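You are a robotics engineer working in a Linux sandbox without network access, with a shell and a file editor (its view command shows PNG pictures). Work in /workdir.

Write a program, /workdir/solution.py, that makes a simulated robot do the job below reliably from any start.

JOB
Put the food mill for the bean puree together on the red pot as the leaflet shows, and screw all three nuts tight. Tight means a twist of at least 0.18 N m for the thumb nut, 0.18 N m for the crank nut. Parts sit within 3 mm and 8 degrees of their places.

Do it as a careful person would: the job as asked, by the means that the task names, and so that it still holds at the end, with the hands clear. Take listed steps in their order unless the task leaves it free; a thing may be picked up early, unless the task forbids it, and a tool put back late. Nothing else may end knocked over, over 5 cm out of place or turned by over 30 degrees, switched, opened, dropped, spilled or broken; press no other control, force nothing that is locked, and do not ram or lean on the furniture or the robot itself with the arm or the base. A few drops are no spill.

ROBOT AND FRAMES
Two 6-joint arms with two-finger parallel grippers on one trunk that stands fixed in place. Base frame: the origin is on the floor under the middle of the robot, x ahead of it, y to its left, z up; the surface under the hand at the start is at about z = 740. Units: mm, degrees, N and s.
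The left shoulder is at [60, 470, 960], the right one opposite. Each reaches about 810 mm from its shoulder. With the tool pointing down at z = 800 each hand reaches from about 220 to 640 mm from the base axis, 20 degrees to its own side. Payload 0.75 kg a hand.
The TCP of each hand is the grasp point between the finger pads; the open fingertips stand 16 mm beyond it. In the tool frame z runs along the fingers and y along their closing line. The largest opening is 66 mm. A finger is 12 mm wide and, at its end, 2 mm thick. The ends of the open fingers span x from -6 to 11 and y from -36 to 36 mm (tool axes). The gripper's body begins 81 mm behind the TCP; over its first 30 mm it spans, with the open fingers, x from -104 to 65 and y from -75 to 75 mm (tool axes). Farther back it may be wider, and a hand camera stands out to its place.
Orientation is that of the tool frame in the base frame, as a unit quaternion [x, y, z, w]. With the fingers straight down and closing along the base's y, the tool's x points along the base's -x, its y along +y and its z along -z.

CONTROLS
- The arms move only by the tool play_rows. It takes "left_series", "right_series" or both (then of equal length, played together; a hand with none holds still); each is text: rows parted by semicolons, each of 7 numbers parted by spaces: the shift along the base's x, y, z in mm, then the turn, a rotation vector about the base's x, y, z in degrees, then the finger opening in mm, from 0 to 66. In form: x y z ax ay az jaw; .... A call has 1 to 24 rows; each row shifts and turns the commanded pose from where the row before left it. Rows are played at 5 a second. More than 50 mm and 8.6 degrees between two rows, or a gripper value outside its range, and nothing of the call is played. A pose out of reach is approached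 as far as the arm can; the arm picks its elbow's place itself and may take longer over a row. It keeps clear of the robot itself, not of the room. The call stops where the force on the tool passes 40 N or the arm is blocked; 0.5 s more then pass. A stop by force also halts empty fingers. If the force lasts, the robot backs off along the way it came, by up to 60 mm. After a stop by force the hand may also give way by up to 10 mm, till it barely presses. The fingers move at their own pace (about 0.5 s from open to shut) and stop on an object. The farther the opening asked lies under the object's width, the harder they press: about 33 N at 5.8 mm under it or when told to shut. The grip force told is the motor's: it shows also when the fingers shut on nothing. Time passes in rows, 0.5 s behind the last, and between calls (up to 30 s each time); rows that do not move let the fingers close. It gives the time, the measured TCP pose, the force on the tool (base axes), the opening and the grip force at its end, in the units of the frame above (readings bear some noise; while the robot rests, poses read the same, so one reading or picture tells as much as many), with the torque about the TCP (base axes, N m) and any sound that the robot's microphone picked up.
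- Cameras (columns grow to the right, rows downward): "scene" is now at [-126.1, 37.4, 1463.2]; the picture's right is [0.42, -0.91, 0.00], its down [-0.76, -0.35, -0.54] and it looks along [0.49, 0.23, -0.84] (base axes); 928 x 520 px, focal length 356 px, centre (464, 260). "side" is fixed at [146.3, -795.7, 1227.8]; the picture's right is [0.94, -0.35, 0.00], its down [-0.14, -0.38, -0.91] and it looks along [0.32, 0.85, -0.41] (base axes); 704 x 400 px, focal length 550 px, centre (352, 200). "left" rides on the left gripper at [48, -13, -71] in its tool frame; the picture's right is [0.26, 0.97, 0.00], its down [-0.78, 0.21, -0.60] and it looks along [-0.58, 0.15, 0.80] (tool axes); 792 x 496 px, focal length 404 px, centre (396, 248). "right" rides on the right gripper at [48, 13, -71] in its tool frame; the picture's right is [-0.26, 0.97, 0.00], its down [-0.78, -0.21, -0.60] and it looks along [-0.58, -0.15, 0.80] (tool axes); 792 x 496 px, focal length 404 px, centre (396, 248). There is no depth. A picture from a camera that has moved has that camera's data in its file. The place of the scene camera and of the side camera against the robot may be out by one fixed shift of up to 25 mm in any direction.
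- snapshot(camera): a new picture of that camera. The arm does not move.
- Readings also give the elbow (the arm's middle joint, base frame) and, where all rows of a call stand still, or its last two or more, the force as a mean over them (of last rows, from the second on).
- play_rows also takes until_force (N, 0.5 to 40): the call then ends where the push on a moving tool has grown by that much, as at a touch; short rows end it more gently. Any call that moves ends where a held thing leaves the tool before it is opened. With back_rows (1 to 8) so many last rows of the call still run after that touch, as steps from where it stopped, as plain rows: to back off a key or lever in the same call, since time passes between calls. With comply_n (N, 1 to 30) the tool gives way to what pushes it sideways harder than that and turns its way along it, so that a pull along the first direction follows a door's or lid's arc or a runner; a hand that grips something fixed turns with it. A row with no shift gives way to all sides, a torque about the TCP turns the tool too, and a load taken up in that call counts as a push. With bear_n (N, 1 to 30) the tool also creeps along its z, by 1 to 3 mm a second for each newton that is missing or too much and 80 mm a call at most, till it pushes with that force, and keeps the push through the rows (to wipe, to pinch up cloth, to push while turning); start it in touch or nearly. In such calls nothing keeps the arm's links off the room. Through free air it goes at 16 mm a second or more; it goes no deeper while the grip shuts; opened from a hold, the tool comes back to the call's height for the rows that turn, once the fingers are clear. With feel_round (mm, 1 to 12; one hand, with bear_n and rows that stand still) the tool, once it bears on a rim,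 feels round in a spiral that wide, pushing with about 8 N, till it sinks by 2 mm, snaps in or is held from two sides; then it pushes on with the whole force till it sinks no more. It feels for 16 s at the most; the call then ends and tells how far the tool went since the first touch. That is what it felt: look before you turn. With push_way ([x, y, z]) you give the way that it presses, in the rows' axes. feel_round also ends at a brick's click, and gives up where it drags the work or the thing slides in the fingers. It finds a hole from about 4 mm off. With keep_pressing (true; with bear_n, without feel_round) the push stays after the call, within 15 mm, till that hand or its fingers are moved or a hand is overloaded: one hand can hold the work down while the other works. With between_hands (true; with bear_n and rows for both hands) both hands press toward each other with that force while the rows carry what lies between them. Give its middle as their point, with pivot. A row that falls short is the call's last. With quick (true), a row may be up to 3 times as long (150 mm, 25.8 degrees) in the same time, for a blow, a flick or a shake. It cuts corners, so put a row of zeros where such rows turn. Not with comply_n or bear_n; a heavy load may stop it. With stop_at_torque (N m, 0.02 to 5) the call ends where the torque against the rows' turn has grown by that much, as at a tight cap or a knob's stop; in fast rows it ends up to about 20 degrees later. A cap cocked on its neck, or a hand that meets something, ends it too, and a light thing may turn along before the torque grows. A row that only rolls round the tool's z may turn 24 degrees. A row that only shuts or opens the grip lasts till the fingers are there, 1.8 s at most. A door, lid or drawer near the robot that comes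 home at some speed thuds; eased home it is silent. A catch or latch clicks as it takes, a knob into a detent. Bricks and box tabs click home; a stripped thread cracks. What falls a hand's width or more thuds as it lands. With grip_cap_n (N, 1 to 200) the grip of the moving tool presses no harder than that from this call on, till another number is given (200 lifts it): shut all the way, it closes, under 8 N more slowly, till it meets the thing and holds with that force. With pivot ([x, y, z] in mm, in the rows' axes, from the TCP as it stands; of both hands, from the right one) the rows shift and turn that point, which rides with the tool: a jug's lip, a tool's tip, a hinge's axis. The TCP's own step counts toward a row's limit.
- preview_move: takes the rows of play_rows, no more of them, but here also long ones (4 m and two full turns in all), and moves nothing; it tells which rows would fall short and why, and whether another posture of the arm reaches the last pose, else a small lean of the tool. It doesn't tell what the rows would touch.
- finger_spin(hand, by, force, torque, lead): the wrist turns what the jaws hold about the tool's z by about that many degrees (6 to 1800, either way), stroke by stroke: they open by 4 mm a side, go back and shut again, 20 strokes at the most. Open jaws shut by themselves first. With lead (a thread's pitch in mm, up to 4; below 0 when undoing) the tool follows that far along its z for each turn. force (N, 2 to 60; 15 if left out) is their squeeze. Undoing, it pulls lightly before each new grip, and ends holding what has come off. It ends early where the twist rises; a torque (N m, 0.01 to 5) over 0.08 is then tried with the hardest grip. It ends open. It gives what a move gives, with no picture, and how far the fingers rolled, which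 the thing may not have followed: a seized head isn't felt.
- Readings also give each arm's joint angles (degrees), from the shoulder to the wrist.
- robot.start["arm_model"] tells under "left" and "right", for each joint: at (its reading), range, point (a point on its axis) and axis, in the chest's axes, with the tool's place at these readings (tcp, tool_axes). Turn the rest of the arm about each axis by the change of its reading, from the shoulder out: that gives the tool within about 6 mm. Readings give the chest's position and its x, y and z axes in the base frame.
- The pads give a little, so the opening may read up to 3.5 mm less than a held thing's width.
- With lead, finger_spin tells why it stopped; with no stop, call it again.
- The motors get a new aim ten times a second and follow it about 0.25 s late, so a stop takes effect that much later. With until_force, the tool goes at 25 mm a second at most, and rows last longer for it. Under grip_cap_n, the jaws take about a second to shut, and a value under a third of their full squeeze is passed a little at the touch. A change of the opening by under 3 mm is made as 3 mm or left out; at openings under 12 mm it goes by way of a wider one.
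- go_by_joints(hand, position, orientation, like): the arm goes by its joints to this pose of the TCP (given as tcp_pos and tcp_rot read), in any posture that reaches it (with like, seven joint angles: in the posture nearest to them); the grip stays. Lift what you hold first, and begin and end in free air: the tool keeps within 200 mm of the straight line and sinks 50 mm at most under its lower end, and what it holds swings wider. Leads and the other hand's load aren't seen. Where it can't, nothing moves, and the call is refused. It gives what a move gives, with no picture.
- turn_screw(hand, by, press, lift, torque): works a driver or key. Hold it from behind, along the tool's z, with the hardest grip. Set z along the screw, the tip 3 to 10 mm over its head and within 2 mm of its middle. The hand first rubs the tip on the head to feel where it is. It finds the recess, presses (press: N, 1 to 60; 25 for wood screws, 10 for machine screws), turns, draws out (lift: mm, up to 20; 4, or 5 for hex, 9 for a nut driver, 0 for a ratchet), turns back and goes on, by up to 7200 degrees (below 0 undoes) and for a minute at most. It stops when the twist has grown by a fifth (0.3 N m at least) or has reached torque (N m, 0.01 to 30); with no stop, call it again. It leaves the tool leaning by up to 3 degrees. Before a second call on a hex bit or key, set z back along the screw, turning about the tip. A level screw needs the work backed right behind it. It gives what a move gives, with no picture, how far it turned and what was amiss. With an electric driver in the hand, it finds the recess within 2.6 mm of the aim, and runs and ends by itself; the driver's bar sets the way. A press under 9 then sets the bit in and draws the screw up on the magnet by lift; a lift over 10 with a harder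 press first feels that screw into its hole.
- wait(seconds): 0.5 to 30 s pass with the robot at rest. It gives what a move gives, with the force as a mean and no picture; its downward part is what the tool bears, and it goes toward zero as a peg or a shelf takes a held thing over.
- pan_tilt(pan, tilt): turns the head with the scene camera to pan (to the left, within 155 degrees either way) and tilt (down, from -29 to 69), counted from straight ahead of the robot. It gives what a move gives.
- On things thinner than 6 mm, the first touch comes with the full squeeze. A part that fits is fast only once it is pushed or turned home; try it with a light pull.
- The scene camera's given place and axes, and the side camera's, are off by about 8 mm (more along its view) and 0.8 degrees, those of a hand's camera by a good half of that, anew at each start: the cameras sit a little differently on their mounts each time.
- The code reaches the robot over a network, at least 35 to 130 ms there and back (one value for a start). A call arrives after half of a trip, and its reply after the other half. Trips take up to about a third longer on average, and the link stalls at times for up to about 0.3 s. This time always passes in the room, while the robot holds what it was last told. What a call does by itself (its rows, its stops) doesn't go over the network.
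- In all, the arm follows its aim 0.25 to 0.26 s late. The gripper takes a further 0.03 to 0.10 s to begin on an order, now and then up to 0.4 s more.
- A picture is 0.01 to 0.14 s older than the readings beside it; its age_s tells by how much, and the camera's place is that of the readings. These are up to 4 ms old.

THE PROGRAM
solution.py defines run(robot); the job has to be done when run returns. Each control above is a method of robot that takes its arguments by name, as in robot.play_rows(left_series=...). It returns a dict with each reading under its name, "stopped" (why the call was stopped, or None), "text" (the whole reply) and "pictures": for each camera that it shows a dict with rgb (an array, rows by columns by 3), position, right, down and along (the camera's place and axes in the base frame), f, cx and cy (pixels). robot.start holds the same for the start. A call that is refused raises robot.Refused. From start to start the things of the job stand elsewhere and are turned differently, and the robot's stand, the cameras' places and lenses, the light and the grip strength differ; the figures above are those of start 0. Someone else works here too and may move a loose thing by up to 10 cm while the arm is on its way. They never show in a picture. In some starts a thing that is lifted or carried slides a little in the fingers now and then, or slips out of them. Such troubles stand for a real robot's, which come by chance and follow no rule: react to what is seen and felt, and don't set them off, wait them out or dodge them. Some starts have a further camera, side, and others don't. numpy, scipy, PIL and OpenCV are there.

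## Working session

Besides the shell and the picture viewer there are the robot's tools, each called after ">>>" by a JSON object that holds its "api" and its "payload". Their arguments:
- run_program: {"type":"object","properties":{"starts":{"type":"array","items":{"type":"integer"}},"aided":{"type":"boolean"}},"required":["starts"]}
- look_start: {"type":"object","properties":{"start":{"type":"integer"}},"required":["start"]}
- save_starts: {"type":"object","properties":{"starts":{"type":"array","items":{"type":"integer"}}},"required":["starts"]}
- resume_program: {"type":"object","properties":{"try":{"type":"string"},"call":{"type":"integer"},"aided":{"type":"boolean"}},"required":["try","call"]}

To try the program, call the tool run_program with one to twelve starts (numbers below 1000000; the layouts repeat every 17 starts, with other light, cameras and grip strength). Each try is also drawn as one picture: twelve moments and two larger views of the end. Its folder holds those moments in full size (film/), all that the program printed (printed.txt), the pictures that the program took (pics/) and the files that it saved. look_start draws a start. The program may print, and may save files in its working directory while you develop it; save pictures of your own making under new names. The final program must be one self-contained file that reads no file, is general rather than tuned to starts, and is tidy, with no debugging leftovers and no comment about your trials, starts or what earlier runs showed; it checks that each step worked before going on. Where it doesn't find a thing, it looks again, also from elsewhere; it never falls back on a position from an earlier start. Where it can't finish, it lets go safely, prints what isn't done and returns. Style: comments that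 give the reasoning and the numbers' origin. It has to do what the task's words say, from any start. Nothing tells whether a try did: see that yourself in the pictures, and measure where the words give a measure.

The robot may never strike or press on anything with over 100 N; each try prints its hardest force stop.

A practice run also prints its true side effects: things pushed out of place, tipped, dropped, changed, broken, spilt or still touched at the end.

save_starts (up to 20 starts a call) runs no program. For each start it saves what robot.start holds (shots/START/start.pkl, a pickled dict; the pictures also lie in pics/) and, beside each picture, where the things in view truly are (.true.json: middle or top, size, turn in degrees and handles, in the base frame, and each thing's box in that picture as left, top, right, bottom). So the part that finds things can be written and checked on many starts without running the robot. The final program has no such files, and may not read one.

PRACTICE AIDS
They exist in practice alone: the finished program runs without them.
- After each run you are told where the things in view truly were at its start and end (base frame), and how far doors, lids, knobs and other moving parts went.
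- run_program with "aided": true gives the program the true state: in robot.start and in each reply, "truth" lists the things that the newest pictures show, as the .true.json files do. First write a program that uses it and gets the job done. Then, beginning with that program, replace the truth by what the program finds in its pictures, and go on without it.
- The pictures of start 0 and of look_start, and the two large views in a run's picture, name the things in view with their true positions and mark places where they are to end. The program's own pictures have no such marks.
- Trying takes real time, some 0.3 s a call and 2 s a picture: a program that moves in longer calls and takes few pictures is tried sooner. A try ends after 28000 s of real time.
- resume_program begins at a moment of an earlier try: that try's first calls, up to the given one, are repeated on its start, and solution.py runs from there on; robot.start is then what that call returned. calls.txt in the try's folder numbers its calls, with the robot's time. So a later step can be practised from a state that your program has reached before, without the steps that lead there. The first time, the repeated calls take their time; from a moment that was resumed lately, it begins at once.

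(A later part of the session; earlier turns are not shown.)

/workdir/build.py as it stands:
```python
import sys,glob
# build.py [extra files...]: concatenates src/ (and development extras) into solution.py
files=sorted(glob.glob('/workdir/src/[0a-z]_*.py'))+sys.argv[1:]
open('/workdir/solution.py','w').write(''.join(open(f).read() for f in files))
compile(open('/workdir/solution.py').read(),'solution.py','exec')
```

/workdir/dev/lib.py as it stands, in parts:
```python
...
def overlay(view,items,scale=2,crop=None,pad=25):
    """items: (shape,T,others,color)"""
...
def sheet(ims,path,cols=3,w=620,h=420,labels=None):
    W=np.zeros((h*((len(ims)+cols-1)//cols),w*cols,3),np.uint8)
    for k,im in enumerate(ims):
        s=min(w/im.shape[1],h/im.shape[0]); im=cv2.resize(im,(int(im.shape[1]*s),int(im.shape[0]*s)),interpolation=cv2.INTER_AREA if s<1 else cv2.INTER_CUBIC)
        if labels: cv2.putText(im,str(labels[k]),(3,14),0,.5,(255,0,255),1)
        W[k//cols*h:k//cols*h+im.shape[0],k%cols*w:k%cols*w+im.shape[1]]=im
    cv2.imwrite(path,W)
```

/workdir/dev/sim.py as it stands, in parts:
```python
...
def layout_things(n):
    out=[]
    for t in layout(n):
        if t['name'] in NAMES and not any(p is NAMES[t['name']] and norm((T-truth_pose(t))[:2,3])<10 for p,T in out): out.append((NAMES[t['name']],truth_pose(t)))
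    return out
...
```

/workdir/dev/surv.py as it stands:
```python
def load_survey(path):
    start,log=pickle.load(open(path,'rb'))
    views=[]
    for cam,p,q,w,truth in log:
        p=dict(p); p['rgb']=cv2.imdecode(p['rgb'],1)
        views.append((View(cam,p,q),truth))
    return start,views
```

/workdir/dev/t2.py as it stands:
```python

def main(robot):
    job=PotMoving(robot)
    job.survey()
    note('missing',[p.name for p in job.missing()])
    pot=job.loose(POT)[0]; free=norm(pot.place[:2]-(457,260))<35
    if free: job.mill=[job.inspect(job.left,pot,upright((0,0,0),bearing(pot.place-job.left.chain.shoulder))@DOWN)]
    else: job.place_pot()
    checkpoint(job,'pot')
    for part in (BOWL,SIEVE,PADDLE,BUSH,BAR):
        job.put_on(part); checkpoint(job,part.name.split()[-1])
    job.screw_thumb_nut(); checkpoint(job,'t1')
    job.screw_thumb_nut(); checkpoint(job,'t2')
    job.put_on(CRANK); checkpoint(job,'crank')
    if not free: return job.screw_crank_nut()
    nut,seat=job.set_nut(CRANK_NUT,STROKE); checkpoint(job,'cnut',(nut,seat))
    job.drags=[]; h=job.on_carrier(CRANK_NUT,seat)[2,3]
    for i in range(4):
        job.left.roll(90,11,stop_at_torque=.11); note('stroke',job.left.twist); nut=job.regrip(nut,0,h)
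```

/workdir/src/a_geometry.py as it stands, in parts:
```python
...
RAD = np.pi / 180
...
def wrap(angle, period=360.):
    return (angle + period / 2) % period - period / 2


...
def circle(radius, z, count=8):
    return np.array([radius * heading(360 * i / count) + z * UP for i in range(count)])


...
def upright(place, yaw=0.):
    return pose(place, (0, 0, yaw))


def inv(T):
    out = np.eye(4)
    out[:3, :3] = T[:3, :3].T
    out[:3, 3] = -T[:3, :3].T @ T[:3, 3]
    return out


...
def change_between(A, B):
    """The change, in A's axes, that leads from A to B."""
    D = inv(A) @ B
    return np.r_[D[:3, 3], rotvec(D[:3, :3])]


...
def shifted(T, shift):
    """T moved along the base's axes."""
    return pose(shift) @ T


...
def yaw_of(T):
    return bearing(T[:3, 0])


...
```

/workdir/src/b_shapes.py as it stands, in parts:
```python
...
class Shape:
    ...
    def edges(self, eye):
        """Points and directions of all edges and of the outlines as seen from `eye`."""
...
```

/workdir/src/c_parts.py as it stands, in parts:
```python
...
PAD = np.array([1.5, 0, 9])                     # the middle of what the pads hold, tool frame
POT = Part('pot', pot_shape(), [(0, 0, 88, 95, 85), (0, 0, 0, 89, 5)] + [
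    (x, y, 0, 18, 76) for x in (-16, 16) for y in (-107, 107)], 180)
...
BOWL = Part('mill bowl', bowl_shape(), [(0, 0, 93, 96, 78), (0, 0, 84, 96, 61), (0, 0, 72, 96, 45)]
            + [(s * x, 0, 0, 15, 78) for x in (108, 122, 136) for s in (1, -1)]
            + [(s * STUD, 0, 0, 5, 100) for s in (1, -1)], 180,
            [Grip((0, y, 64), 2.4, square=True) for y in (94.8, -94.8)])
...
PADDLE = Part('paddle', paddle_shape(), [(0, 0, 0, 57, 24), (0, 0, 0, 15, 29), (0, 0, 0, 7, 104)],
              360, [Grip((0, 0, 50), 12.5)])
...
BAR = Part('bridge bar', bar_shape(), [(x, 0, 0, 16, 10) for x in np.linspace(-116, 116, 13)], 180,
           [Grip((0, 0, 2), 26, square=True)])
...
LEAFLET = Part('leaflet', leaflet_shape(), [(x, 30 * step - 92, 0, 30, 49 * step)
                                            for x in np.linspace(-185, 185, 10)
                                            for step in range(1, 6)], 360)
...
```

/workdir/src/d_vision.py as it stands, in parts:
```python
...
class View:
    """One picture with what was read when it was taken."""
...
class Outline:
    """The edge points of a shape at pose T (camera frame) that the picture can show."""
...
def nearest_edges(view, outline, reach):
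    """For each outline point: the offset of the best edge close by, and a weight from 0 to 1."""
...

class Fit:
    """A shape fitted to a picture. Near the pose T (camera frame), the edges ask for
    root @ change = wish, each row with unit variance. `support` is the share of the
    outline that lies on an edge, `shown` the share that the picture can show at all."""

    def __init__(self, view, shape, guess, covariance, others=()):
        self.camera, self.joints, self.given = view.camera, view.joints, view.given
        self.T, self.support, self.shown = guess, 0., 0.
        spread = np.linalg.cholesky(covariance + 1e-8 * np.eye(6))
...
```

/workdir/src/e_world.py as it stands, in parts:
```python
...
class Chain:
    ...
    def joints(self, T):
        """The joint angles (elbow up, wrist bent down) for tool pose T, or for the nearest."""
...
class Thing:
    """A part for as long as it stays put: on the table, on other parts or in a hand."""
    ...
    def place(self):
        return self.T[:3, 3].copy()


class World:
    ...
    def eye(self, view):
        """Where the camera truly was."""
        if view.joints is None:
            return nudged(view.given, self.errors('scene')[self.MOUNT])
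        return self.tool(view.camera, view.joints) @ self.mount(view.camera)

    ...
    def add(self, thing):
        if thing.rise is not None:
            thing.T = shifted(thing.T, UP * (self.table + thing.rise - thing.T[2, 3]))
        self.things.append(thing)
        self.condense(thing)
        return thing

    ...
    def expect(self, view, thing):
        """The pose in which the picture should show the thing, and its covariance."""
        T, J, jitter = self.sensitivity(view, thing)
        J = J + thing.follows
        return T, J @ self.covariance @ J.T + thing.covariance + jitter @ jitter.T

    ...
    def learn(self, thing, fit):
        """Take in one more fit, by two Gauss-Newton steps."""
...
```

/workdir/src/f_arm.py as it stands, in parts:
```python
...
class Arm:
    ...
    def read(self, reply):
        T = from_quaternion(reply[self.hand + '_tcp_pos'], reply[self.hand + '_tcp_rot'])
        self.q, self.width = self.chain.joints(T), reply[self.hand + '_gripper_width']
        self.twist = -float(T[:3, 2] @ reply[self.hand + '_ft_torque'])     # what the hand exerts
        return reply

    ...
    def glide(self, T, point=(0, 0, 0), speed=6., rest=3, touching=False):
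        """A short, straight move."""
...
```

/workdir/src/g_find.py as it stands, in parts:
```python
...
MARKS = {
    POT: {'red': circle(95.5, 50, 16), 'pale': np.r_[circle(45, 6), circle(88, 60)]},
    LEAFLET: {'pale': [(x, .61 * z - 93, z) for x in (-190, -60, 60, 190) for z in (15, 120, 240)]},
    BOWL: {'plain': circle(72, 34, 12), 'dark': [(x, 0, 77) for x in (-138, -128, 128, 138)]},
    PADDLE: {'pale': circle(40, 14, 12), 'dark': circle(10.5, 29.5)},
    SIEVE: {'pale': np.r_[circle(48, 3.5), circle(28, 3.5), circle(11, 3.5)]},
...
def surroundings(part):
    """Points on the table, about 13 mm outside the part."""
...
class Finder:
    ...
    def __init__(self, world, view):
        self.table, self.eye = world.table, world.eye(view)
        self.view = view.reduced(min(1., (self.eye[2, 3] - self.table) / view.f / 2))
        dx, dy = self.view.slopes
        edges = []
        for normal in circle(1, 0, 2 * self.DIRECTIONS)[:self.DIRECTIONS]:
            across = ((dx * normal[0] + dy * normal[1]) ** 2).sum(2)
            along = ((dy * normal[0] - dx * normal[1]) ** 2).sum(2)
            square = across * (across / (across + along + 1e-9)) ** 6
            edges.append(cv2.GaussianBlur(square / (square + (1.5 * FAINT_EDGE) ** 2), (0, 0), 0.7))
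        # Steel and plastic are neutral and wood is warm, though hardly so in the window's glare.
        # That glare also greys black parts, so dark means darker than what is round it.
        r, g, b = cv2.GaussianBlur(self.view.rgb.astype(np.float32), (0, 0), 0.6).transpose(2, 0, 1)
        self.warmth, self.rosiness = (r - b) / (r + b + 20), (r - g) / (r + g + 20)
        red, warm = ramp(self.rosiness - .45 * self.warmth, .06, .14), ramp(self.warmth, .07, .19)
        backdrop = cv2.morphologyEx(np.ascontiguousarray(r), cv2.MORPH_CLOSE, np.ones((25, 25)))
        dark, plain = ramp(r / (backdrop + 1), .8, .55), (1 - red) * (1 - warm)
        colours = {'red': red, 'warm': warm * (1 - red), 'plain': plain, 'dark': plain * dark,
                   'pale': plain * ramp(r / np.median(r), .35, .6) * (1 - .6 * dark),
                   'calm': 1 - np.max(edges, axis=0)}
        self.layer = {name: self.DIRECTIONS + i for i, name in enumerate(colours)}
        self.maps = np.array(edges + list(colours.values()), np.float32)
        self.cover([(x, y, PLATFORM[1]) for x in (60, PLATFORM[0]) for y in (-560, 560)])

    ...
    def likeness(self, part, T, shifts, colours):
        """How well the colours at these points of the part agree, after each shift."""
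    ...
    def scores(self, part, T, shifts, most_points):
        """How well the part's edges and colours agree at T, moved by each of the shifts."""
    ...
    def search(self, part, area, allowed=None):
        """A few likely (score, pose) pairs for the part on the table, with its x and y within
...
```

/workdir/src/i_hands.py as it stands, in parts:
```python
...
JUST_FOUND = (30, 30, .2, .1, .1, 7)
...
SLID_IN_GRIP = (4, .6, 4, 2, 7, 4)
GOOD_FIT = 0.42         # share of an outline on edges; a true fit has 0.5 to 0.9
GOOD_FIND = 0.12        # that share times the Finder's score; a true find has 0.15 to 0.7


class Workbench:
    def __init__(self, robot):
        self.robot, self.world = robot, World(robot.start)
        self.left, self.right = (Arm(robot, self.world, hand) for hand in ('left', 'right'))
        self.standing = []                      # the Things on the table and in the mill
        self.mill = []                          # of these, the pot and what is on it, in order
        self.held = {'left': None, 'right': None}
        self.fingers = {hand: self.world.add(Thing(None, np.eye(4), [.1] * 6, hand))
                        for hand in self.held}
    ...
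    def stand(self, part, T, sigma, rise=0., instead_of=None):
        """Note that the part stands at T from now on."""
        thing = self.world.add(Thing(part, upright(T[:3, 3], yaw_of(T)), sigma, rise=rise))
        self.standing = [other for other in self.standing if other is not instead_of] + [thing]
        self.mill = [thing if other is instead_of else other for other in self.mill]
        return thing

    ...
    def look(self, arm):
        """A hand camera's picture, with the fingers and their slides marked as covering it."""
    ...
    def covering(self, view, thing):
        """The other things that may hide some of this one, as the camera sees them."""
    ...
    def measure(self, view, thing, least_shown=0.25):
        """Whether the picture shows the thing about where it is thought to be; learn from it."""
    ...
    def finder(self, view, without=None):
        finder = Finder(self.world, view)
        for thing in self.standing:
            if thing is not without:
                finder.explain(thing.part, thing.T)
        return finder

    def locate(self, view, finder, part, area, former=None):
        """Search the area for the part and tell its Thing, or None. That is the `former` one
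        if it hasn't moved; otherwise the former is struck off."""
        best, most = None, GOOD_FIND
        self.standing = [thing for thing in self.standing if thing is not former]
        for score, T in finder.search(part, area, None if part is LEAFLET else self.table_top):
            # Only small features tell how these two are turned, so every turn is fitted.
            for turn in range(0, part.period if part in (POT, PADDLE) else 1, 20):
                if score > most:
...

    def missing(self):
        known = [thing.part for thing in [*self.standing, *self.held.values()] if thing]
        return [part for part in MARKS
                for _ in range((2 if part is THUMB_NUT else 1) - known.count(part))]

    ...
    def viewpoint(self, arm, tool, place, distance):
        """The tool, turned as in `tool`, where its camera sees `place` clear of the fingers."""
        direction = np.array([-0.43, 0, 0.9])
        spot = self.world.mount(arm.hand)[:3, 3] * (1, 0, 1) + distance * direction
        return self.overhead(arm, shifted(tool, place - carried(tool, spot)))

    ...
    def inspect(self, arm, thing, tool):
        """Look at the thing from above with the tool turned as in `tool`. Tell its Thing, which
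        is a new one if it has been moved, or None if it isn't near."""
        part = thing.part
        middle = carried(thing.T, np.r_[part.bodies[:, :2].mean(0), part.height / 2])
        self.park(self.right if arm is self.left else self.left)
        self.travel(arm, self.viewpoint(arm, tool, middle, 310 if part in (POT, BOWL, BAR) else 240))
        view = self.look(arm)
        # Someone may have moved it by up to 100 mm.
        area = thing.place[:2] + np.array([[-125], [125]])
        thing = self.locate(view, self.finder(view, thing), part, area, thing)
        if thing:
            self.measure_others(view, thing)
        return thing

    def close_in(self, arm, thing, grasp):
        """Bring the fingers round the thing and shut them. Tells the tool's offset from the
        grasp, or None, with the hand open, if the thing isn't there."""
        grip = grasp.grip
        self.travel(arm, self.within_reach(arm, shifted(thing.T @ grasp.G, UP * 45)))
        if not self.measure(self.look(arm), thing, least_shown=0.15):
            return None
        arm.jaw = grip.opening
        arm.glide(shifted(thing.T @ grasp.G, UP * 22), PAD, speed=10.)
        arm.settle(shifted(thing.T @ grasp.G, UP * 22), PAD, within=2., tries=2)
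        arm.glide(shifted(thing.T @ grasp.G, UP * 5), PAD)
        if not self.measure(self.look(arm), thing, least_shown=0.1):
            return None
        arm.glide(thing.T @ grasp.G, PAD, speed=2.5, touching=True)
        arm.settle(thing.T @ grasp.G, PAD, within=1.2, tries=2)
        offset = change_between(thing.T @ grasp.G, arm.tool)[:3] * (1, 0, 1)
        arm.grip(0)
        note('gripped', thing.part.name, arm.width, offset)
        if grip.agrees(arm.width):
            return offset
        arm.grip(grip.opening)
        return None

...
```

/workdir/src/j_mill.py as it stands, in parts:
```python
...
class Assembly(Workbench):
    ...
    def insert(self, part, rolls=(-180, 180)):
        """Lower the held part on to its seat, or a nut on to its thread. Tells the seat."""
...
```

```bash
cd /workdir; for s in 9 13; do cut -c1-160 runs/019_start$s/notes.txt; cut -c1-120 runs/019_start$s/fits.txt | tail -14; done; grep -h "site\|drag\|missing\|grip" runs/019_start{3,10}/notes.txt | cut -c1-150
```

```text
[5 12s] found pot worth 0.25 [466.96 264.22 739.7 ] 102.14 None
[5 12s] found leaflet worth 0.16 [748.1  326.61 739.82] -84.49 None
[5 12s] found mill bowl worth 0.3 [491.84 589.42 739.75] 83.48 None
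[5 12s] found paddle worth 0.32 [ 268.51 -237.16  739.78] -137.45 None
[5 12s] found sieve disc worth 0.4 [ 469.67 -136.84  739.82] 0.0 None
[5 12s] found bridge bar worth 0.45 [278.97 554.8  739.78] 99.68 None
[5 12s] found crank worth 0.33 [431.36  37.41 739.8 ] 144.22 None
[5 12s] found crank nut worth 0.25 [284.22 -61.47 739.8 ] -0.0 None
[5 12s] found thumb nut worth 0.65 [284.28  71.27 739.83] 0.0 None
[5 12s] found thumb nut worth 0.62 [295.21   5.8  739.88] 0.0 None
[5 12s] found spacer bush worth 0.33 [611.3  -41.06 739.91] -0.0 None
[5 12s] missing []
[7 32s] === checkpoint pot call 7 cpu 17
[9 38s] plan None None
[11 42s] found mill bowl worth 0.33 [484.83 587.64 739.4 ] 83.9 None
[13 49s] plan None None
[15 54s] found mill bowl worth 0.34 [484.79 587.7  739.4 ] 83.91 None
[17 61s] plan None None
[19 65s] found mill bowl worth 0.34 [484.82 587.41 739.4 ] 83.89 None
[21 73s] plan None None
[23 78s] found mill bowl worth 0.33 [484.59 587.23 739.42] 83.95 None
[25 87s] plan None None
[27 91s] found mill bowl worth 0.33 [484.62 587.22 739.43] 83.97 None
[29 99s] plan None None
[31 104s] found mill bowl worth 0.33 [484.88 587.71 739.44] 83.9 None
[33 112s] plan None None
[35 117s] found mill bowl worth 0.33 [484.89 587.65 739.45] 83.88 None
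[37 126s] plan None None
[37 126s] end cpu 54
5 scene bridge bar  OK sup 0.82 shown 1.00 [-1.74  5.93 -5.   -0.49  0.16 -0.36]
5 scene crank  OK sup 0.72 shown 1.00 [ 5.84  1.17 -2.76 -0.25  0.15 -0.04]
5 scene crank nut  OK sup 0.62 shown 1.00 [ 1.71  2.23  1.21 -0.06  0.08  0.  ]
5 scene thumb nut  OK sup 0.98 shown 1.00 [-4.59  1.52 -2.56  0.07 -0.22  0.  ]
5 scene thumb nut  OK sup 0.96 shown 1.00 [-3.83  0.69 -2.07  0.07 -0.16  0.  ]
5 scene spacer bush  OK sup 0.75 shown 1.00 [-4.26  2.21 -2.81  0.19 -0.06 -0.01]
7 left pot  OK sup 0.72 shown 0.86 [-4.79  9.33  1.44 -0.65  0.24 -1.53]
11 scene mill bowl  OK sup 0.67 shown 1.00 [-0.65  0.38 -0.39 -0.01  0.03 -0.1 ]
15 scene mill bowl  OK sup 0.67 shown 1.00 [-0.65  0.01 -0.22 -0.    0.02 -0.09]
19 scene mill bowl  OK sup 0.67 shown 1.00 [ 0.33  0.31  0.1   0.01  0.01 -0.11]
23 scene mill bowl  OK sup 0.66 shown 1.00 [ 0.19  0.48  0.02  0.01  0.01 -0.05]
27 scene mill bowl  OK sup 0.67 shown 1.00 [ 0.18  0.45  0.04  0.01  0.01 -0.03]
31 scene mill bowl  OK sup 0.67 shown 1.00 [-0.68 -0.03 -0.12  0.    0.01 -0.1 ]
35 scene mill bowl  OK sup 0.67 shown 1.00 [-0.73 -0.05 -0.12  0.    0.01 -0.12]
[5 12s] found pot worth 0.2 [571.25 221.47 740.22] -90.7 None
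[5 12s] found leaflet worth 0.23 [874.26 112.03 740.37] -93.34 None
[5 12s] found mill bowl worth 0.29 [615.32 522.74 740.44] 89.97 None
[5 12s] found paddle worth 0.25 [596.54  13.89 740.54] 33.31 None
[5 12s] found sieve disc worth 0.37 [ 601.1  -162.77  740.62] 0.0 None
[5 12s] found bridge bar worth 0.45 [377.33 557.79 740.69] 80.01 None
[5 12s] found crank worth 0.38 [393.71  99.19 740.74] 166.25 None
[5 12s] found crank nut worth 0.4 [ 462.77 -159.34  740.71] -0.0 None
[5 12s] found thumb nut worth 0.53 [380.75 174.36 740.76] 0.0 None
[5 12s] found thumb nut worth 0.51 [ 358.92 -211.5   740.8 ] -0.0 None
[5 12s] found spacer bush worth 0.28 [347.4  -45.8  740.85] -0.0 None
[5 12s] missing []
[9 41s] found pot worth 0.19 [568.37 221.22 740.87] 89.34 None
[11 49s] site pot at [543.76 217.67] 90.96
[11 49s] site [496. 192.] 60.96 crank 20.72
[20 66s] site pot at [542.82 221.75] 91.78
[20 66s] site [496. 192.] 61.78 thumb nut 23.03
[29 80s] site pot at [541.73 222.1 ] 92.03
[29 80s] site [484. 204.] 77.03 thumb nut 14.7
[38 96s] site pot at [541.69 222.12] 92.02
[38 96s] site [484. 204.] 77.02 thumb nut 14.76
[47 112s] found pot worth 0.23 [541.13 221.93 740.85] 85.76 [541.24 221.9  740.8 ]
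[47 112s] site pot at [541.13 221.93] 85.76
[47 112s] site [484. 204.] 70.76 thumb nut 15.27
[56 128s] site pot at [541.23 221.99] 85.6
[56 128s] site [484. 204.] 70.6 thumb nut 15.2
[64 142s] gripped pot 5.1 [-0.15 -0.   -0.14]
[65 146s] dragged [ 9.08  6.23 -0.3  -0.4  -0.39  1.13]
[66 148s] dragged [ 7.03  6.4  -0.46 -0.25 -0.38  1.12]
[71 155s] site pot at [491.54 209.4 ] 70.79
[71 155s] site [491.54 209.4 ] 70.79 thumb nut 22.83
[71 155s] === checkpoint pot call 71 cpu 38
[73 161s] plan None None
[75 167s] found mill bowl worth 0.28 [585.07 522.15 739.36] 90.65 None
[77 175s] plan None None
[79 181s] found mill bowl worth 0.28 [585.   521.68 739.37] 90.63 None
[81 192s] plan None None
[83 198s] found mill bowl worth 0.29 [584.96 521.92 739.38] 90.68 None
[85 208s] plan None None
[87 214s] found mill bowl worth 0.29 [584.98 521.52 739.39] 90.67 None
[89 224s] plan None None
[91 230s] found mill bowl worth 0.3 [585.   521.44 739.4 ] 90.65 None
[93 240s] plan None None
[95 246s] found mill bowl worth 0.27 [584.98 521.37 739.4 ] 90.66 None
[97 255s] plan None None
[99 261s] found mill bowl worth 0.29 [584.95 521.55 739.41] 90.71 None
[101 271s] plan None None
[101 271s] end cpu 77
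50 left pot  OK sup 0.55 shown 0.30 [ 0.03 -0.04  0.08  0.01  0.06  0.01]
53 left pot  -- sup 0.40 shown 0.29 [-0.05 -0.18  0.15  0.06  0.03  0.04]
56 left pot  OK sup 0.63 shown 0.86 [-0.05  0.15  0.07 -0.    0.01 -0.25]
59 left pot  OK sup 0.56 shown 0.30 [ 0.09 -0.17  0.07 -0.01  0.05  0.02]
62 left pot  OK sup 0.47 shown 0.29 [-0.06 -0.35  0.28  0.03  0.02  0.03]
71 left pot  OK sup 0.64 shown 0.86 [-3.13 -1.72  0.49 -0.08  0.06 -1.08]
71 left crank  -- sup 0.88 shown 0.36 [-1.76  4.31  0.37  0.07 -0.   -0.09]
75 scene mill bowl  OK sup 0.71 shown 1.00 [-0.98  0.18 -0.02 -0.01 -0.01  0.64]
79 scene mill bowl  OK sup 0.71 shown 1.00 [-0.15  0.45  0.1   0.01 -0.01  0.63]
83 scene mill bowl  OK sup 0.71 shown 1.00 [-1.2   0.23 -0.16 -0.01 -0.    0.68]
87 scene mill bowl  OK sup 0.71 shown 1.00 [-0.3   0.43  0.02 -0.   -0.01  0.67]
91 scene mill bowl  OK sup 0.71 shown 1.00 [-0.38  0.4  -0.   -0.   -0.01  0.66]
95 scene mill bowl  OK sup 0.71 shown 1.00 [-0.45  0.41 -0.01 -0.   -0.    0.67]
99 scene mill bowl  OK sup 0.72 shown 1.00 [-1.57  0.22 -0.2  -0.02 -0.01  0.71]
[5 13s] missing []
[7 32s] site pot at [526.39 186.65] 94.83
[7 32s] site [484. 192.] 64.83 crank 20.86
[15 48s] gripped pot 5.0 [ 0.3   0.   -0.76]
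[17 56s] dragged [ 3.02 -5.56  5.87 -1.1  -0.86  0.96]
[18 58s] dragged [ 3.01 -5.26  5.66 -0.99 -0.83  0.82]
[23 66s] site pot at [497.52 192.13] 74.77
[23 66s] site [484. 180.] 59.77 crank 28.53
[31 80s] gripped pot 5.3 [0.21 0.   0.15]
[32 85s] dragged [ 7.24  6.34 -1.22  0.24 -0.24  1.82]
[33 86s] dragged [ 5.93  7.1  -1.21  0.4   0.06  1.91]
[38 94s] site pot at [486.08 194.03] 63.48
[38 94s] site [486.08 194.03] 63.48 crank 33.35
[5 13s] missing []
[7 34s] site pot at [470.64 133.82] 93.46
[7 34s] site [412. 180.] 93.46 bridge bar 21.32
[16 52s] gripped pot 5.6 [ 1.02 -0.    0.65]
[17 56s] dragged [ 5.22 -3.17  3.34 -0.81 -1.41 -0.01]
[18 58s] dragged [ 5.32 -3.17  3.34 -0.81 -1.41 -0.01]
[23 67s] site pot at [420.46 181.02] 87.18
[23 67s] site [420.46 181.02] 87.18 bridge bar 28.94
```

```bash
cd /workdir && ls runs/019_start9/pics | head; ls runs/019_start13/pics | head -30; python - <<'E'
import cv2,glob,numpy as np
exec(open('dev/lib.py').read())
a=sorted(glob.glob('runs/019_start9/pics/*left.png')); b=sorted(glob.glob('runs/019_start13/pics/*left.png'))
sheet([cv2.imread(a[2]),cv2.imread(b[-1]),cv2.imread('runs/019_start13/fit_0047.jpg'),cv2.imread('runs/019_start13/fit_0053.jpg')],'/tmp/fs.png',2,790,496)
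E
```

```text
000_left.json
000_left.png
000_right.json
000_right.png
000_scene.json
000_scene.png
000_side.json
000_side.png
006_scene.json
006_scene.png
000_left.json
000_left.png
000_right.json
000_right.png
000_scene.json
000_scene.png
000_side.json
000_side.png
006_scene.json
006_scene.png
009_left.json
009_left.png
012_scene.json
012_scene.png
015_left.json
015_left.png
019_left.json
019_left.png
023_left.json
023_left.png
026_left.json
026_left.png
030_left.json
030_left.png
034_left.json
034_left.png
037_left.json
037_left.png
042_left.json
042_left.png
```

View /tmp/fs.png

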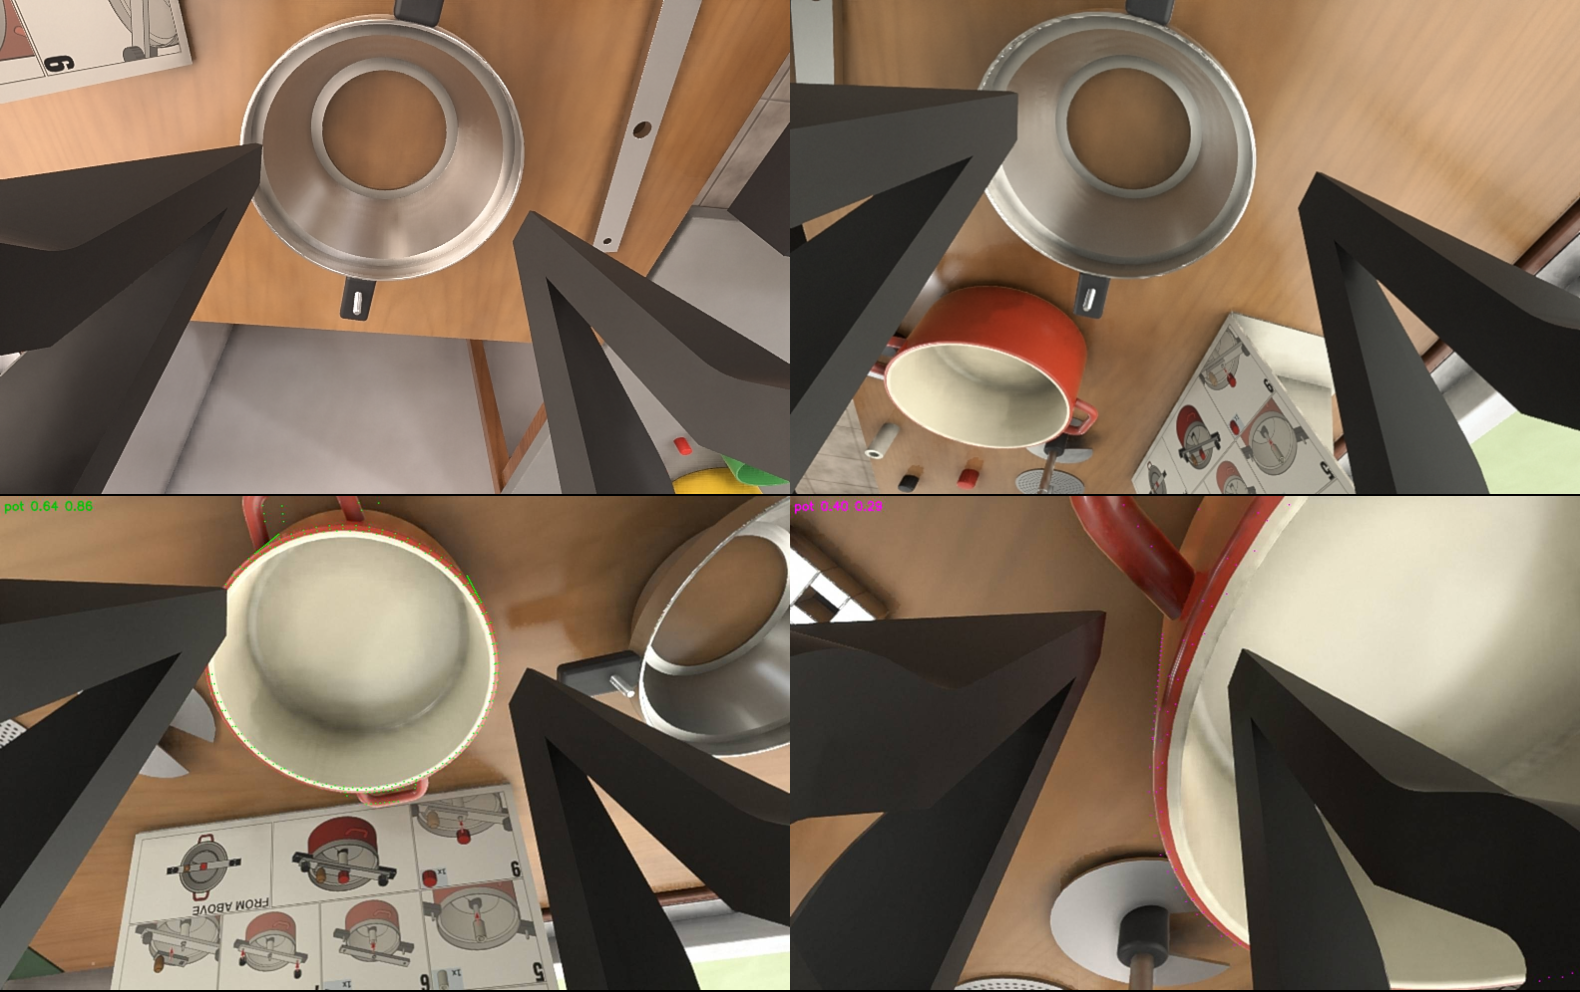

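```bash
cd /workdir && cat dev/t_find.py | head -30; cat runs/019_start13/pics/009_left.json; head -12 runs/019_start13/calls.txt | cut -c1-100; python - <<'E'
p='/workdir/src/g_find.py'; s=open(p).read()
s=s.replace("BOWL: {'plain': circle(72, 34, 12), 'dark': [(x, 0, 77) for x in (-138, -128, 128, 138)]},","BOWL: {'dark': [(x, 0, 77) for x in (-138, -128, 128, 138)]},      # its steel mirrors the wood")
s=s.replace("'warm': warm * (1 - red), 'plain': plain, 'dark'","'warm': warm * (1 - red), 'dark'")
open(p,'w').write(s)
p='/workdir/src/d_vision.py'; s=open(p).read()
s=s.replace('''class Fit:''','''def best_yaw(view, part, T, others):
    """T, turned about the part's axis so that most of the outline lies on edges. This is for
    parts that are round but for a few small features."""
    def support(yaw):
        outline = Outline(view, part.shape, T @ upright((0, 0, 0), yaw), others)
        if len(outline) < 12:
            return 0.
        offset, weight = nearest_edges(view, outline, 3.)
        # A point that the picture can't show counts as much as one that is hardly borne out.
        return np.sum(weight * np.exp(-0.5 * (offset / 1.5) ** 2) - 0.25)

    return T @ upright((0, 0, 0), max(np.arange(0, part.period, part.period / 120), key=support))


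class Fit:''')
open(p,'w').write(s)
p='/workdir/src/i_hands.py'; s=open(p).read()
old=s[s.index('    def locate(self, view'):s.index('    def missing(self):')]
new='''    def fit_anew(self, view, part, T):
        """Fit the part to the picture near T, wherever the robot's calibration would put it."""
        guess = self.world.add(Thing(part, T, JUST_FOUND, rise=0.))
        (seen, covariance), others = self.world.expect(view, guess), self.covering(view, guess)
        self.world.things.remove(guess)
        covariance[:2] = covariance[:, :2] = 0
        covariance[[0, 1], [0, 1]] = 3. ** 2
        fit = Fit(view, part.shape, seen, covariance, others)
        if part in (POT, PADDLE) and fit.support > GOOD_FIT - .1:
            fit = Fit(view, part.shape, best_yaw(view, part, fit.T, others), NEAR_FIT, others)
        return fit

    def locate(self, view, finder, part, area, former=None):
        """Search the area for the part and tell its Thing, or None. That is the `former` one
        if it hasn't moved; otherwise the former is struck off."""
        self.standing = [thing for thing in self.standing if thing is not former]
        candidates = finder.search(part, area, None if part is LEAFLET else self.table_top)
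        if former:
            seen, covariance = self.world.expect(view, former)
            near = Fit(view, part.shape, seen, covariance, self.covering(view, former))
            candidates.insert(0, (EXPECTED, self.world.eye(view) @ near.T))
        fit, most = None, GOOD_FIND
        for score, T in candidates:
            if score > most:
                other = self.fit_anew(view, part, upright(T[:3, 3], yaw_of(T)))
                worth = score * other.support * min(1.5 * other.shown, 1)
                if other.support > GOOD_FIT + .06 and worth > most:
                    fit, most = other, worth
        if fit is None:
            return None
        thing = None
        if former:
            off = yaw_of(inv(seen) @ fit.T)
            same = fit.T @ upright((0, 0, 0), wrap(off, part.period or 1e-3) - off)
            change = change_between(seen, same)
            if change @ np.linalg.solve(covariance + np.eye(6), change) < 30:
                thing, fit = former, Fit(view, part.shape, same, NEAR_FIT, self.covering(view, former))
                self.standing.append(former)
        thing = thing or self.stand(part, self.world.eye(view) @ fit.T, JUST_FOUND)
        trace(self, view, thing, fit, True)
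        self.world.learn(thing, fit)
        if thing is not former: note('found', part.name, 'worth', most, thing.place, yaw_of(thing.T), former and former.place)
        return thing

'''
s=s.replace(old,new)
s=s.replace('''GOOD_FIT = 0.42 ''','''NEAR_FIT = np.diag([1, 1, 1, .1, .1, 2.]) # the covariance for fitting once more
GOOD_FIT = 0.42 ''')
s=s.replace('''class Workbench:''','''class Workbench:''').replace('''a true find has 0.15 to 0.7
''','''a true find has 0.15 to 0.7
EXPECTED = 0.35         # stands in for the Finder's score where a thing is thought to be
''')
s=s.replace('''        if not self.measure(self.look(arm), thing, least_shown=0.1):
            return None
        arm.glide(thing.T @ grasp.G, PAD, speed=2.5''','''        self.measure(self.look(arm), thing, least_shown=0.1)
        arm.glide(thing.T @ grasp.G, PAD, speed=2.5''')
open(p,'w').write(s)
E
cat > dev/t_loc.py <<'E'
# t_loc.py run:start:pic:part ...   offline inspect on a saved picture
exec(open('/workdir/dev/sim.py').read())
import time
def note(*a): print('   ',*a)
ims=[]
def trace(b,view,thing,fit,good):
    print('    fit',thing.part.name,'%.2f %.2f'%(fit.support,fit.shown)); ims.append(overlay(view,[(thing.part.shape,fit.T)]))
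class R:
    def snapshot(s,camera): return {'pictures':{camera:s.p}}
for a in sys.argv[1:]:
    run,n,pic,name=a.split(':'); n=int(n); d='/workdir/runs/%03d_start%d/pics/'%(int(run),n); part=globals()[name]
    r=R(); r.start=pickle.load(open('/workdir/shots/%d/start.pkl'%n,'rb')); job=Workbench(r)
    f=glob.glob(d+'%03d_*.json'%int(pic))[0]; r.p=json.load(open(f)); r.p['rgb']=cv2.imread(f[:-4]+'png')[...,::-1]
    arm=job.left if 'left' in f else job.right
    arm.q=arm.chain.joints(View('x',r.p).given@inv(job.world.mounts[arm.hand]))
    Tt=[T for p,T in layout_things(n%17) if p is part][0]
    former=job.stand(part,shifted(Tt,(25,-10,0)),(15,15,.2,.1,.1,3)); view=job.look(arm); t0=time.time()
    F=job.finder(view,former); area=former.place[:2]+np.array([[-125],[125]])
    print(a,[(round(s,2),(T-Tt)[:2,3].round()) for s,T in F.search(part,area)])
    t=job.locate(view,F,part,area,former); print('   ->',t and ((t.T-Tt)[:3,3],wrap(yaw_of(t.T)-yaw_of(Tt),part.period or 1)),'%.1fs'%(time.time()-t0))
sheet(ims,'/tmp/fs.png',3,520,326)
E
ls runs/019_start{9,3,10}/pics | grep left.png | tr '\n' ' '
```

```text
exec(open('/workdir/dev/sim.py').read()); exec(open('/workdir/dev/surv.py').read())
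import time
def best(w,F,view,part,hull):
    out=[]
    for sc,T in F.search(part,WORK_AREA+((300,0),(140,0)) if part is LEAFLET else WORK_AREA,None if part is LEAFLET else hull):
        th=w.add(Thing(part,T,(2,2,.2,.1,.1,4),rise=0.)); Tc,C=w.expect(view,th); C[:2]=C[:,:2]=0; C[0,0]=C[1,1]=9; f=Fit(view,part.shape,Tc,C); w.things.remove(th)
        out.append((sc*f.support*min(f.shown*1.5,1),sc*min(f.shown*1.5,1),f.support,w.eye(view)@f.T if f.support else T))
    return max(out,key=lambda e:e[0])
ims=[]
for path in sorted(glob.glob('/workdir/runs/*/survey.pkl'),key=lambda p:int(p.split('start')[1].split('/')[0])):
    n=int(path.split('start')[1].split('/')[0])
    if len(sys.argv)>1 and str(n) not in sys.argv[1:]: continue
    s,v=load_survey(path); w=World(s); t0=time.time(); view=v[0][0]
    F=Finder(w,view); hull=F.table_top(); truth=layout_things(n%17); L=leaflet(n%17); truth.append((LEAFLET,upright(L['centre'],L['yaw']))); line=''; found=[]; items=[]
    for part in (POT,LEAFLET,BOWL,PADDLE,SIEVE,BAR,CRANK,CRANK_NUT,THUMB_NUT,THUMB_NUT,BUSH):
        tot,sc,sup,T=best(w,F,view,part,hull)
        d=min(((norm((T-Tt)[:2,3]),wrap(yaw_of(T)-yaw_of(Tt),part.period or 1)) for p,Tt in truth if p is part))
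        F.explain(part,T); found.append(part); items.append((part.shape,inv(w.eye(view))@T))
        line+=' %s %d/%d'%(part.name.split()[-1][:2],100*sc,100*sup)+('!!' if 45<d[0]<1000 else '')+('(y%d)'%d[1] if abs(d[1])>8 and d[0]<1000 else '')
    t1=time.time()
    line+=' | '+' '.join('%d/%d'%tuple(100*np.array(best(w,F,view,p,hull)[1:3])) for p in dict.fromkeys(found) if p is not LEAFLET)
    print(n,line,'%.0fs'%(t1-t0),flush=True)
    im=overlay(view,items,1); P=view.project(carried(inv(w.eye(view)),np.c_[hull[:,0],np.full(len(hull),740.)])); cv2.polylines(im,[P.astype(np.int32)],True,(255,0,0),1); ims.append(im[60:420,180:830])
sheet(ims[-12:],'/tmp/a.png',3,600,330)
{"position": [442.2, 268.7, 1061.9], "right": [0.1837, 0.983, -0.0056], "down": [0.7917, -0.1446, 0.5935], "along": [0.5827, -0.1135, -0.8048], "f": 403.6, "cx": 396.0, "cy": 248.0, "age_s": 0.029}1 4.9 s play_rows
2 10.3 s play_rows
3 11.2 s play_rows
4 12.4 s pan_tilt
5 12.5 s snapshot
6 34.4 s play_rows
7 34.5 s snapshot
8 40.8 s play_rows
9 40.9 s snapshot
10 49.4 s play_rows
11 49.5 s snapshot
12 54.6 s play_rows
000_left.png 010_left.png 014_left.png 019_left.png 031_left.png 034_left.png 040_left.png 046_left.png 052_left.png 058_left.png 063_left.png 068_left.png 073_left.png 000_left.png 010_left.png 014_left.png 018_left.png 031_left.png 035_left.png 038_left.png 050_left.png 053_left.png 059_left.png 065_left.png 070_left.png 075_left.png 080_left.png 085_left.png 089_left.png 000_left.png 009_left.png 012_left.png 017_left.png 022_left.png 027_left.png 032_left.png 037_left.png 042_left.png 047_left.png 
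```

```bash
cd /workdir && (python dev/t_find.py 0 1 2 3 4 5 6 7 8 9 10 11 > /tmp/tf.txt 2>&1 &) ; python dev/t_loc.py 19:9:9:POT 19:9:12:BOWL 19:13:9:POT 19:13:15:POT 19:13:26:POT 19:3:10:POT 19:3:89:BOWL 19:10:10:POT 19:10:73:BOWL; sleep 60; cat /tmp/tf.txt
```

```text
19:9:9:POT [(0.24, array([ 4., -3.])), (0.01, array([-33.,  34.])), (0.02, array([114., -50.]))]
    fit pot 0.72 0.87
   -> (array([ 0.8 , -1.79, -0.54]), 1.0779123247498603) 1.8s
19:9:12:BOWL [(0.1, array([-2.,  5.])), (0.1, array([136., 108.])), (0.09, array([125., -73.]))]
    fit mill bowl 0.83 0.83
   -> (array([-0.85, -3.61, -0.9 ]), 0.037241020352837495) 2.0s
19:13:9:POT [(0.18, array([  6., -18.])), (0.03, array([146., -94.])), (0.02, array([20., 25.]))]
    fit pot 0.60 0.61
   -> (array([  2.75, -13.56,  -0.45]), 2.6912221873411113) 1.6s
19:13:15:POT [(0.18, array([  8., -18.])), (0.02, array([106., 102.])), (0.03, array([ 144., -130.]))]
    fit pot 0.70 0.56
   -> (array([-7.33,  0.59, -1.62]), 0.8521737196059718) 1.6s
19:13:26:POT [(0.27, array([  8., -20.])), (0.04, array([26., 30.])), (0.03, array([146., -90.]))]
    fit pot 0.74 0.84
   -> (array([-3.46,  6.56, -0.99]), 0.422322895961841) 1.7s
19:3:10:POT [(0.26, array([13., -2.])), (0.02, array([ 3., 28.])), (0.02, array([114., -50.]))]
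    fit pot 0.64 0.87
   -> (array([ 5.99, -3.59, -0.99]), 0.17184265270287824) 1.7s
19:3:89:BOWL [(0.09, array([ 132., -120.])), (0.1, array([-25., -15.])), (0.07, array([137.,  82.]))]
    fit mill bowl 0.79 0.79
   -> (array([-2.04, -7.73, -1.3 ]), 0.6850397624271523) 1.9s
19:10:10:POT [(0.35, array([10.,  4.])), (0.1, array([ 6., 20.])), (0.02, array([ 134., -113.]))]
    fit pot 0.74 0.90
   -> (array([ 1.22, -4.1 , -0.53]), 1.1888491961901622) 2.1s
19:10:73:BOWL [(0.08, array([  50., -124.])), (0.08, array([ 127., -125.])), (0.04, array([-73.,  92.]))]
    fit mill bowl 0.80 0.82
   -> (array([ 3.62, -7.59, -0.33]), 0.8529956378301478) 1.7s
0  po 19/74 le 39/62 bo 42/68 pa 41/68(y-26) di 51/78 ba 40/75 cr 47/68 nu 48/72 nu 63/94 nu 62/93 bu 38/63 | 4/22 14/16 12/26 13/28 31/38 16/36 12/88 34/46 16/61 18s
1  po 45/82 le 47/82 bo 45/72 pa 50/74 di 58/82 ba 58/95 cr 46/81 nu 53/84 nu 62/96 nu 57/96 bu 43/86 | 3/69 9/24 7/23 11/24 41/45 18/34 9/85 30/40 17/43 15s
```

```bash
cd /workdir && cat >> dev/t_loc.py <<'E'
E
python - <<'E'
s=open('/workdir/dev/t_loc.py').read()
s=s.replace("sheet(ims","""    T=t.T; z=np.zeros((1,3)); print('   parts',F.scores(part,T,z,400)/F.likeness(part,T,z,MARKS[part]),F.likeness(part,T,z,MARKS[part]),F.likeness(part,T,z,{'calm':surroundings(part)})); ims.append(cv2.cvtColor((np.clip(F.maps[F.layer['dark']],0,1)*255).astype(np.uint8),8)); ims.append(cv2.cvtColor((np.clip(F.maps[F.layer['calm']],0,1)*255).astype(np.uint8),8))
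sheet(ims""")
open('/tmp/t_loc.py','w').write(s)
E
python /tmp/t_loc.py 19:9:12:BOWL 19:3:89:BOWL 19:10:73:BOWL; cat /tmp/tf.txt
```

```text
19:9:12:BOWL [(0.1, array([-2.,  5.])), (0.1, array([136., 108.])), (0.09, array([125., -73.]))]
    fit mill bowl 0.83 0.83
   -> (array([-0.85, -3.61, -0.9 ]), 0.037241020352837495) 1.7s
   parts [0.44] [0.2] [0.67]
19:3:89:BOWL [(0.09, array([ 132., -120.])), (0.1, array([-25., -15.])), (0.07, array([137.,  82.]))]
    fit mill bowl 0.79 0.79
   -> (array([-2.04, -7.73, -1.3 ]), 0.6850397624271523) 1.9s
   parts [0.23] [0.2] [0.64]
19:10:73:BOWL [(0.08, array([  50., -124.])), (0.08, array([ 127., -125.])), (0.04, array([-73.,  92.]))]
    fit mill bowl 0.80 0.82
   -> (array([ 3.62, -7.59, -0.33]), 0.8529956378301478) 2.0s
   parts [0.27] [0.2] [0.58]
0  po 19/74 le 39/62 bo 42/68 pa 41/68(y-26) di 51/78 ba 40/75 cr 47/68 nu 48/72 nu 63/94 nu 62/93 bu 38/63 | 4/22 14/16 12/26 13/28 31/38 16/36 12/88 34/46 16/61 18s
1  po 45/82 le 47/82 bo 45/72 pa 50/74 di 58/82 ba 58/95 cr 46/81 nu 53/84 nu 62/96 nu 57/96 bu 43/86 | 3/69 9/24 7/23 11/24 41/45 18/34 9/85 30/40 17/43 15s
```

View /tmp/fs.png

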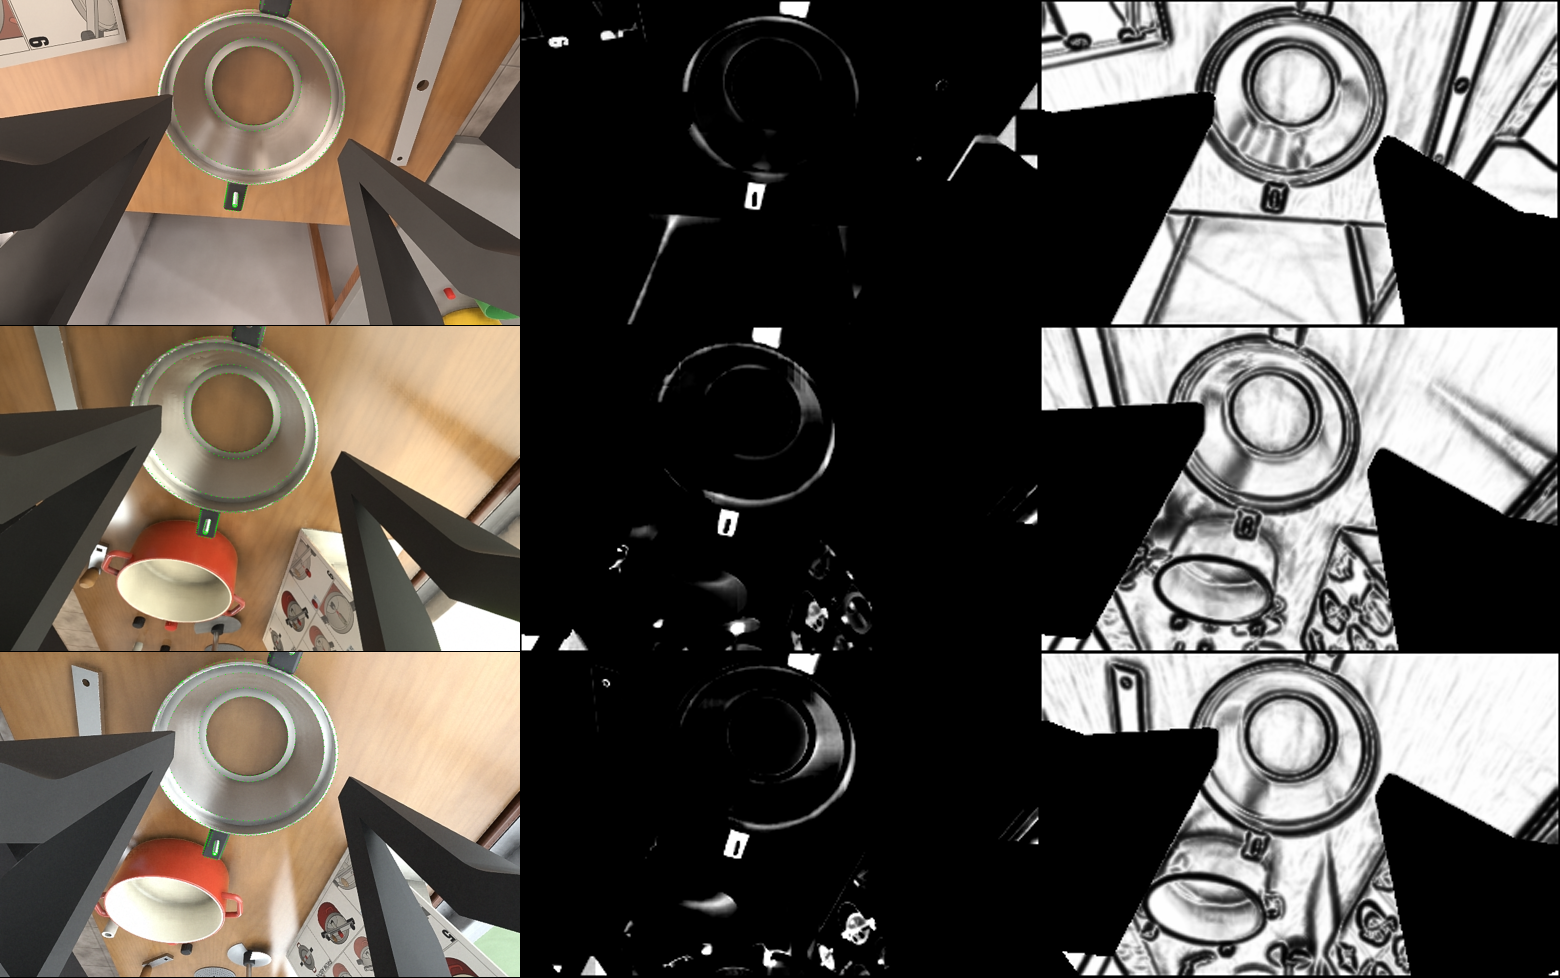

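```bash
ps aux | grep t_find | head -3; cat /tmp/tf.txt | cut -c1-220
```

```text
agent     4905  0.0  0.0   4320  2660 ?        S    16:05   0:00 grep t_find
0  po 19/74 le 39/62 bo 42/68 pa 41/68(y-26) di 51/78 ba 40/75 cr 47/68 nu 48/72 nu 63/94 nu 62/93 bu 38/63 | 4/22 14/16 12/26 13/28 31/38 16/36 12/88 34/46 16/61 18s
1  po 45/82 le 47/82 bo 45/72 pa 50/74 di 58/82 ba 58/95 cr 46/81 nu 53/84 nu 62/96 nu 57/96 bu 43/86 | 3/69 9/24 7/23 11/24 41/45 18/34 9/85 30/40 17/43 15s
2  po 31/75 le 34/74 bo 41/73 pa 36/72 di 58/83 ba 54/90 cr 37/81 nu 43/77 nu 63/95 nu 55/90 bu 49/81 | 6/17 10/18 7/21 14/27 32/40 20/24 20/40 20/56 18/66 20s
```

```bash
cd /workdir && pkill -f t_find.py; python - <<'E'
p='/workdir/src/g_find.py'; s=open(p).read()
s=s.replace("BOWL: {'dark': [(x, 0, 77) for x in (-138, -128, 128, 138)]},      # its steel mirrors the wood","BOWL: {'dark': [(x, y, 77) for x in (-138, -115, 115, 138) for y in (-7, 7)]},")
open(p,'w').write(s)
p='/workdir/src/i_hands.py'; s=open(p).read()
s=s.replace('''        direction = np.array([-0.43, 0, 0.9])
''','''        slant = np.interp(distance, (240, 330), (25, 32)) * RAD    # large things need the middle
        direction = np.array([-np.sin(slant), 0, np.cos(slant)])
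''').replace("310 if part in (POT, BOWL, BAR)","330 if part in (POT, BOWL, BAR)")
open(p,'w').write(s)
E
python /tmp/t_loc.py 19:9:12:BOWL 19:3:89:BOWL 19:10:73:BOWL; python build.py dev/hooks.py dev/t2.py
```

```text
19:9:12:BOWL [(0.4, array([-2.,  5.])), (0.09, array([82., 76.])), (0.05, array([44., 94.]))]
    fit mill bowl 0.83 0.83
   -> (array([-0.84, -3.72, -0.91]), 0.04526445875899299) 2.0s
   parts [0.44] [0.65] [0.67]
19:3:89:BOWL [(0.21, array([ 8., 16.])), (0.05, array([ 128., -118.])), (0.17, array([ 8., 20.]))]
    fit mill bowl 0.79 0.79
   -> (array([-2.04, -7.73, -1.3 ]), 0.6850397624271523) 2.0s
   parts [0.23] [0.44] [0.64]
19:10:73:BOWL [(0.13, array([10.,  7.])), (0.08, array([ 135., -120.])), (0.16, array([-12.,  20.]))]
    fit mill bowl 0.80 0.82
   -> (array([ 3.62, -7.59, -0.33]), 0.8529956378301478) 1.9s
   parts [0.27] [0.38] [0.58]
```

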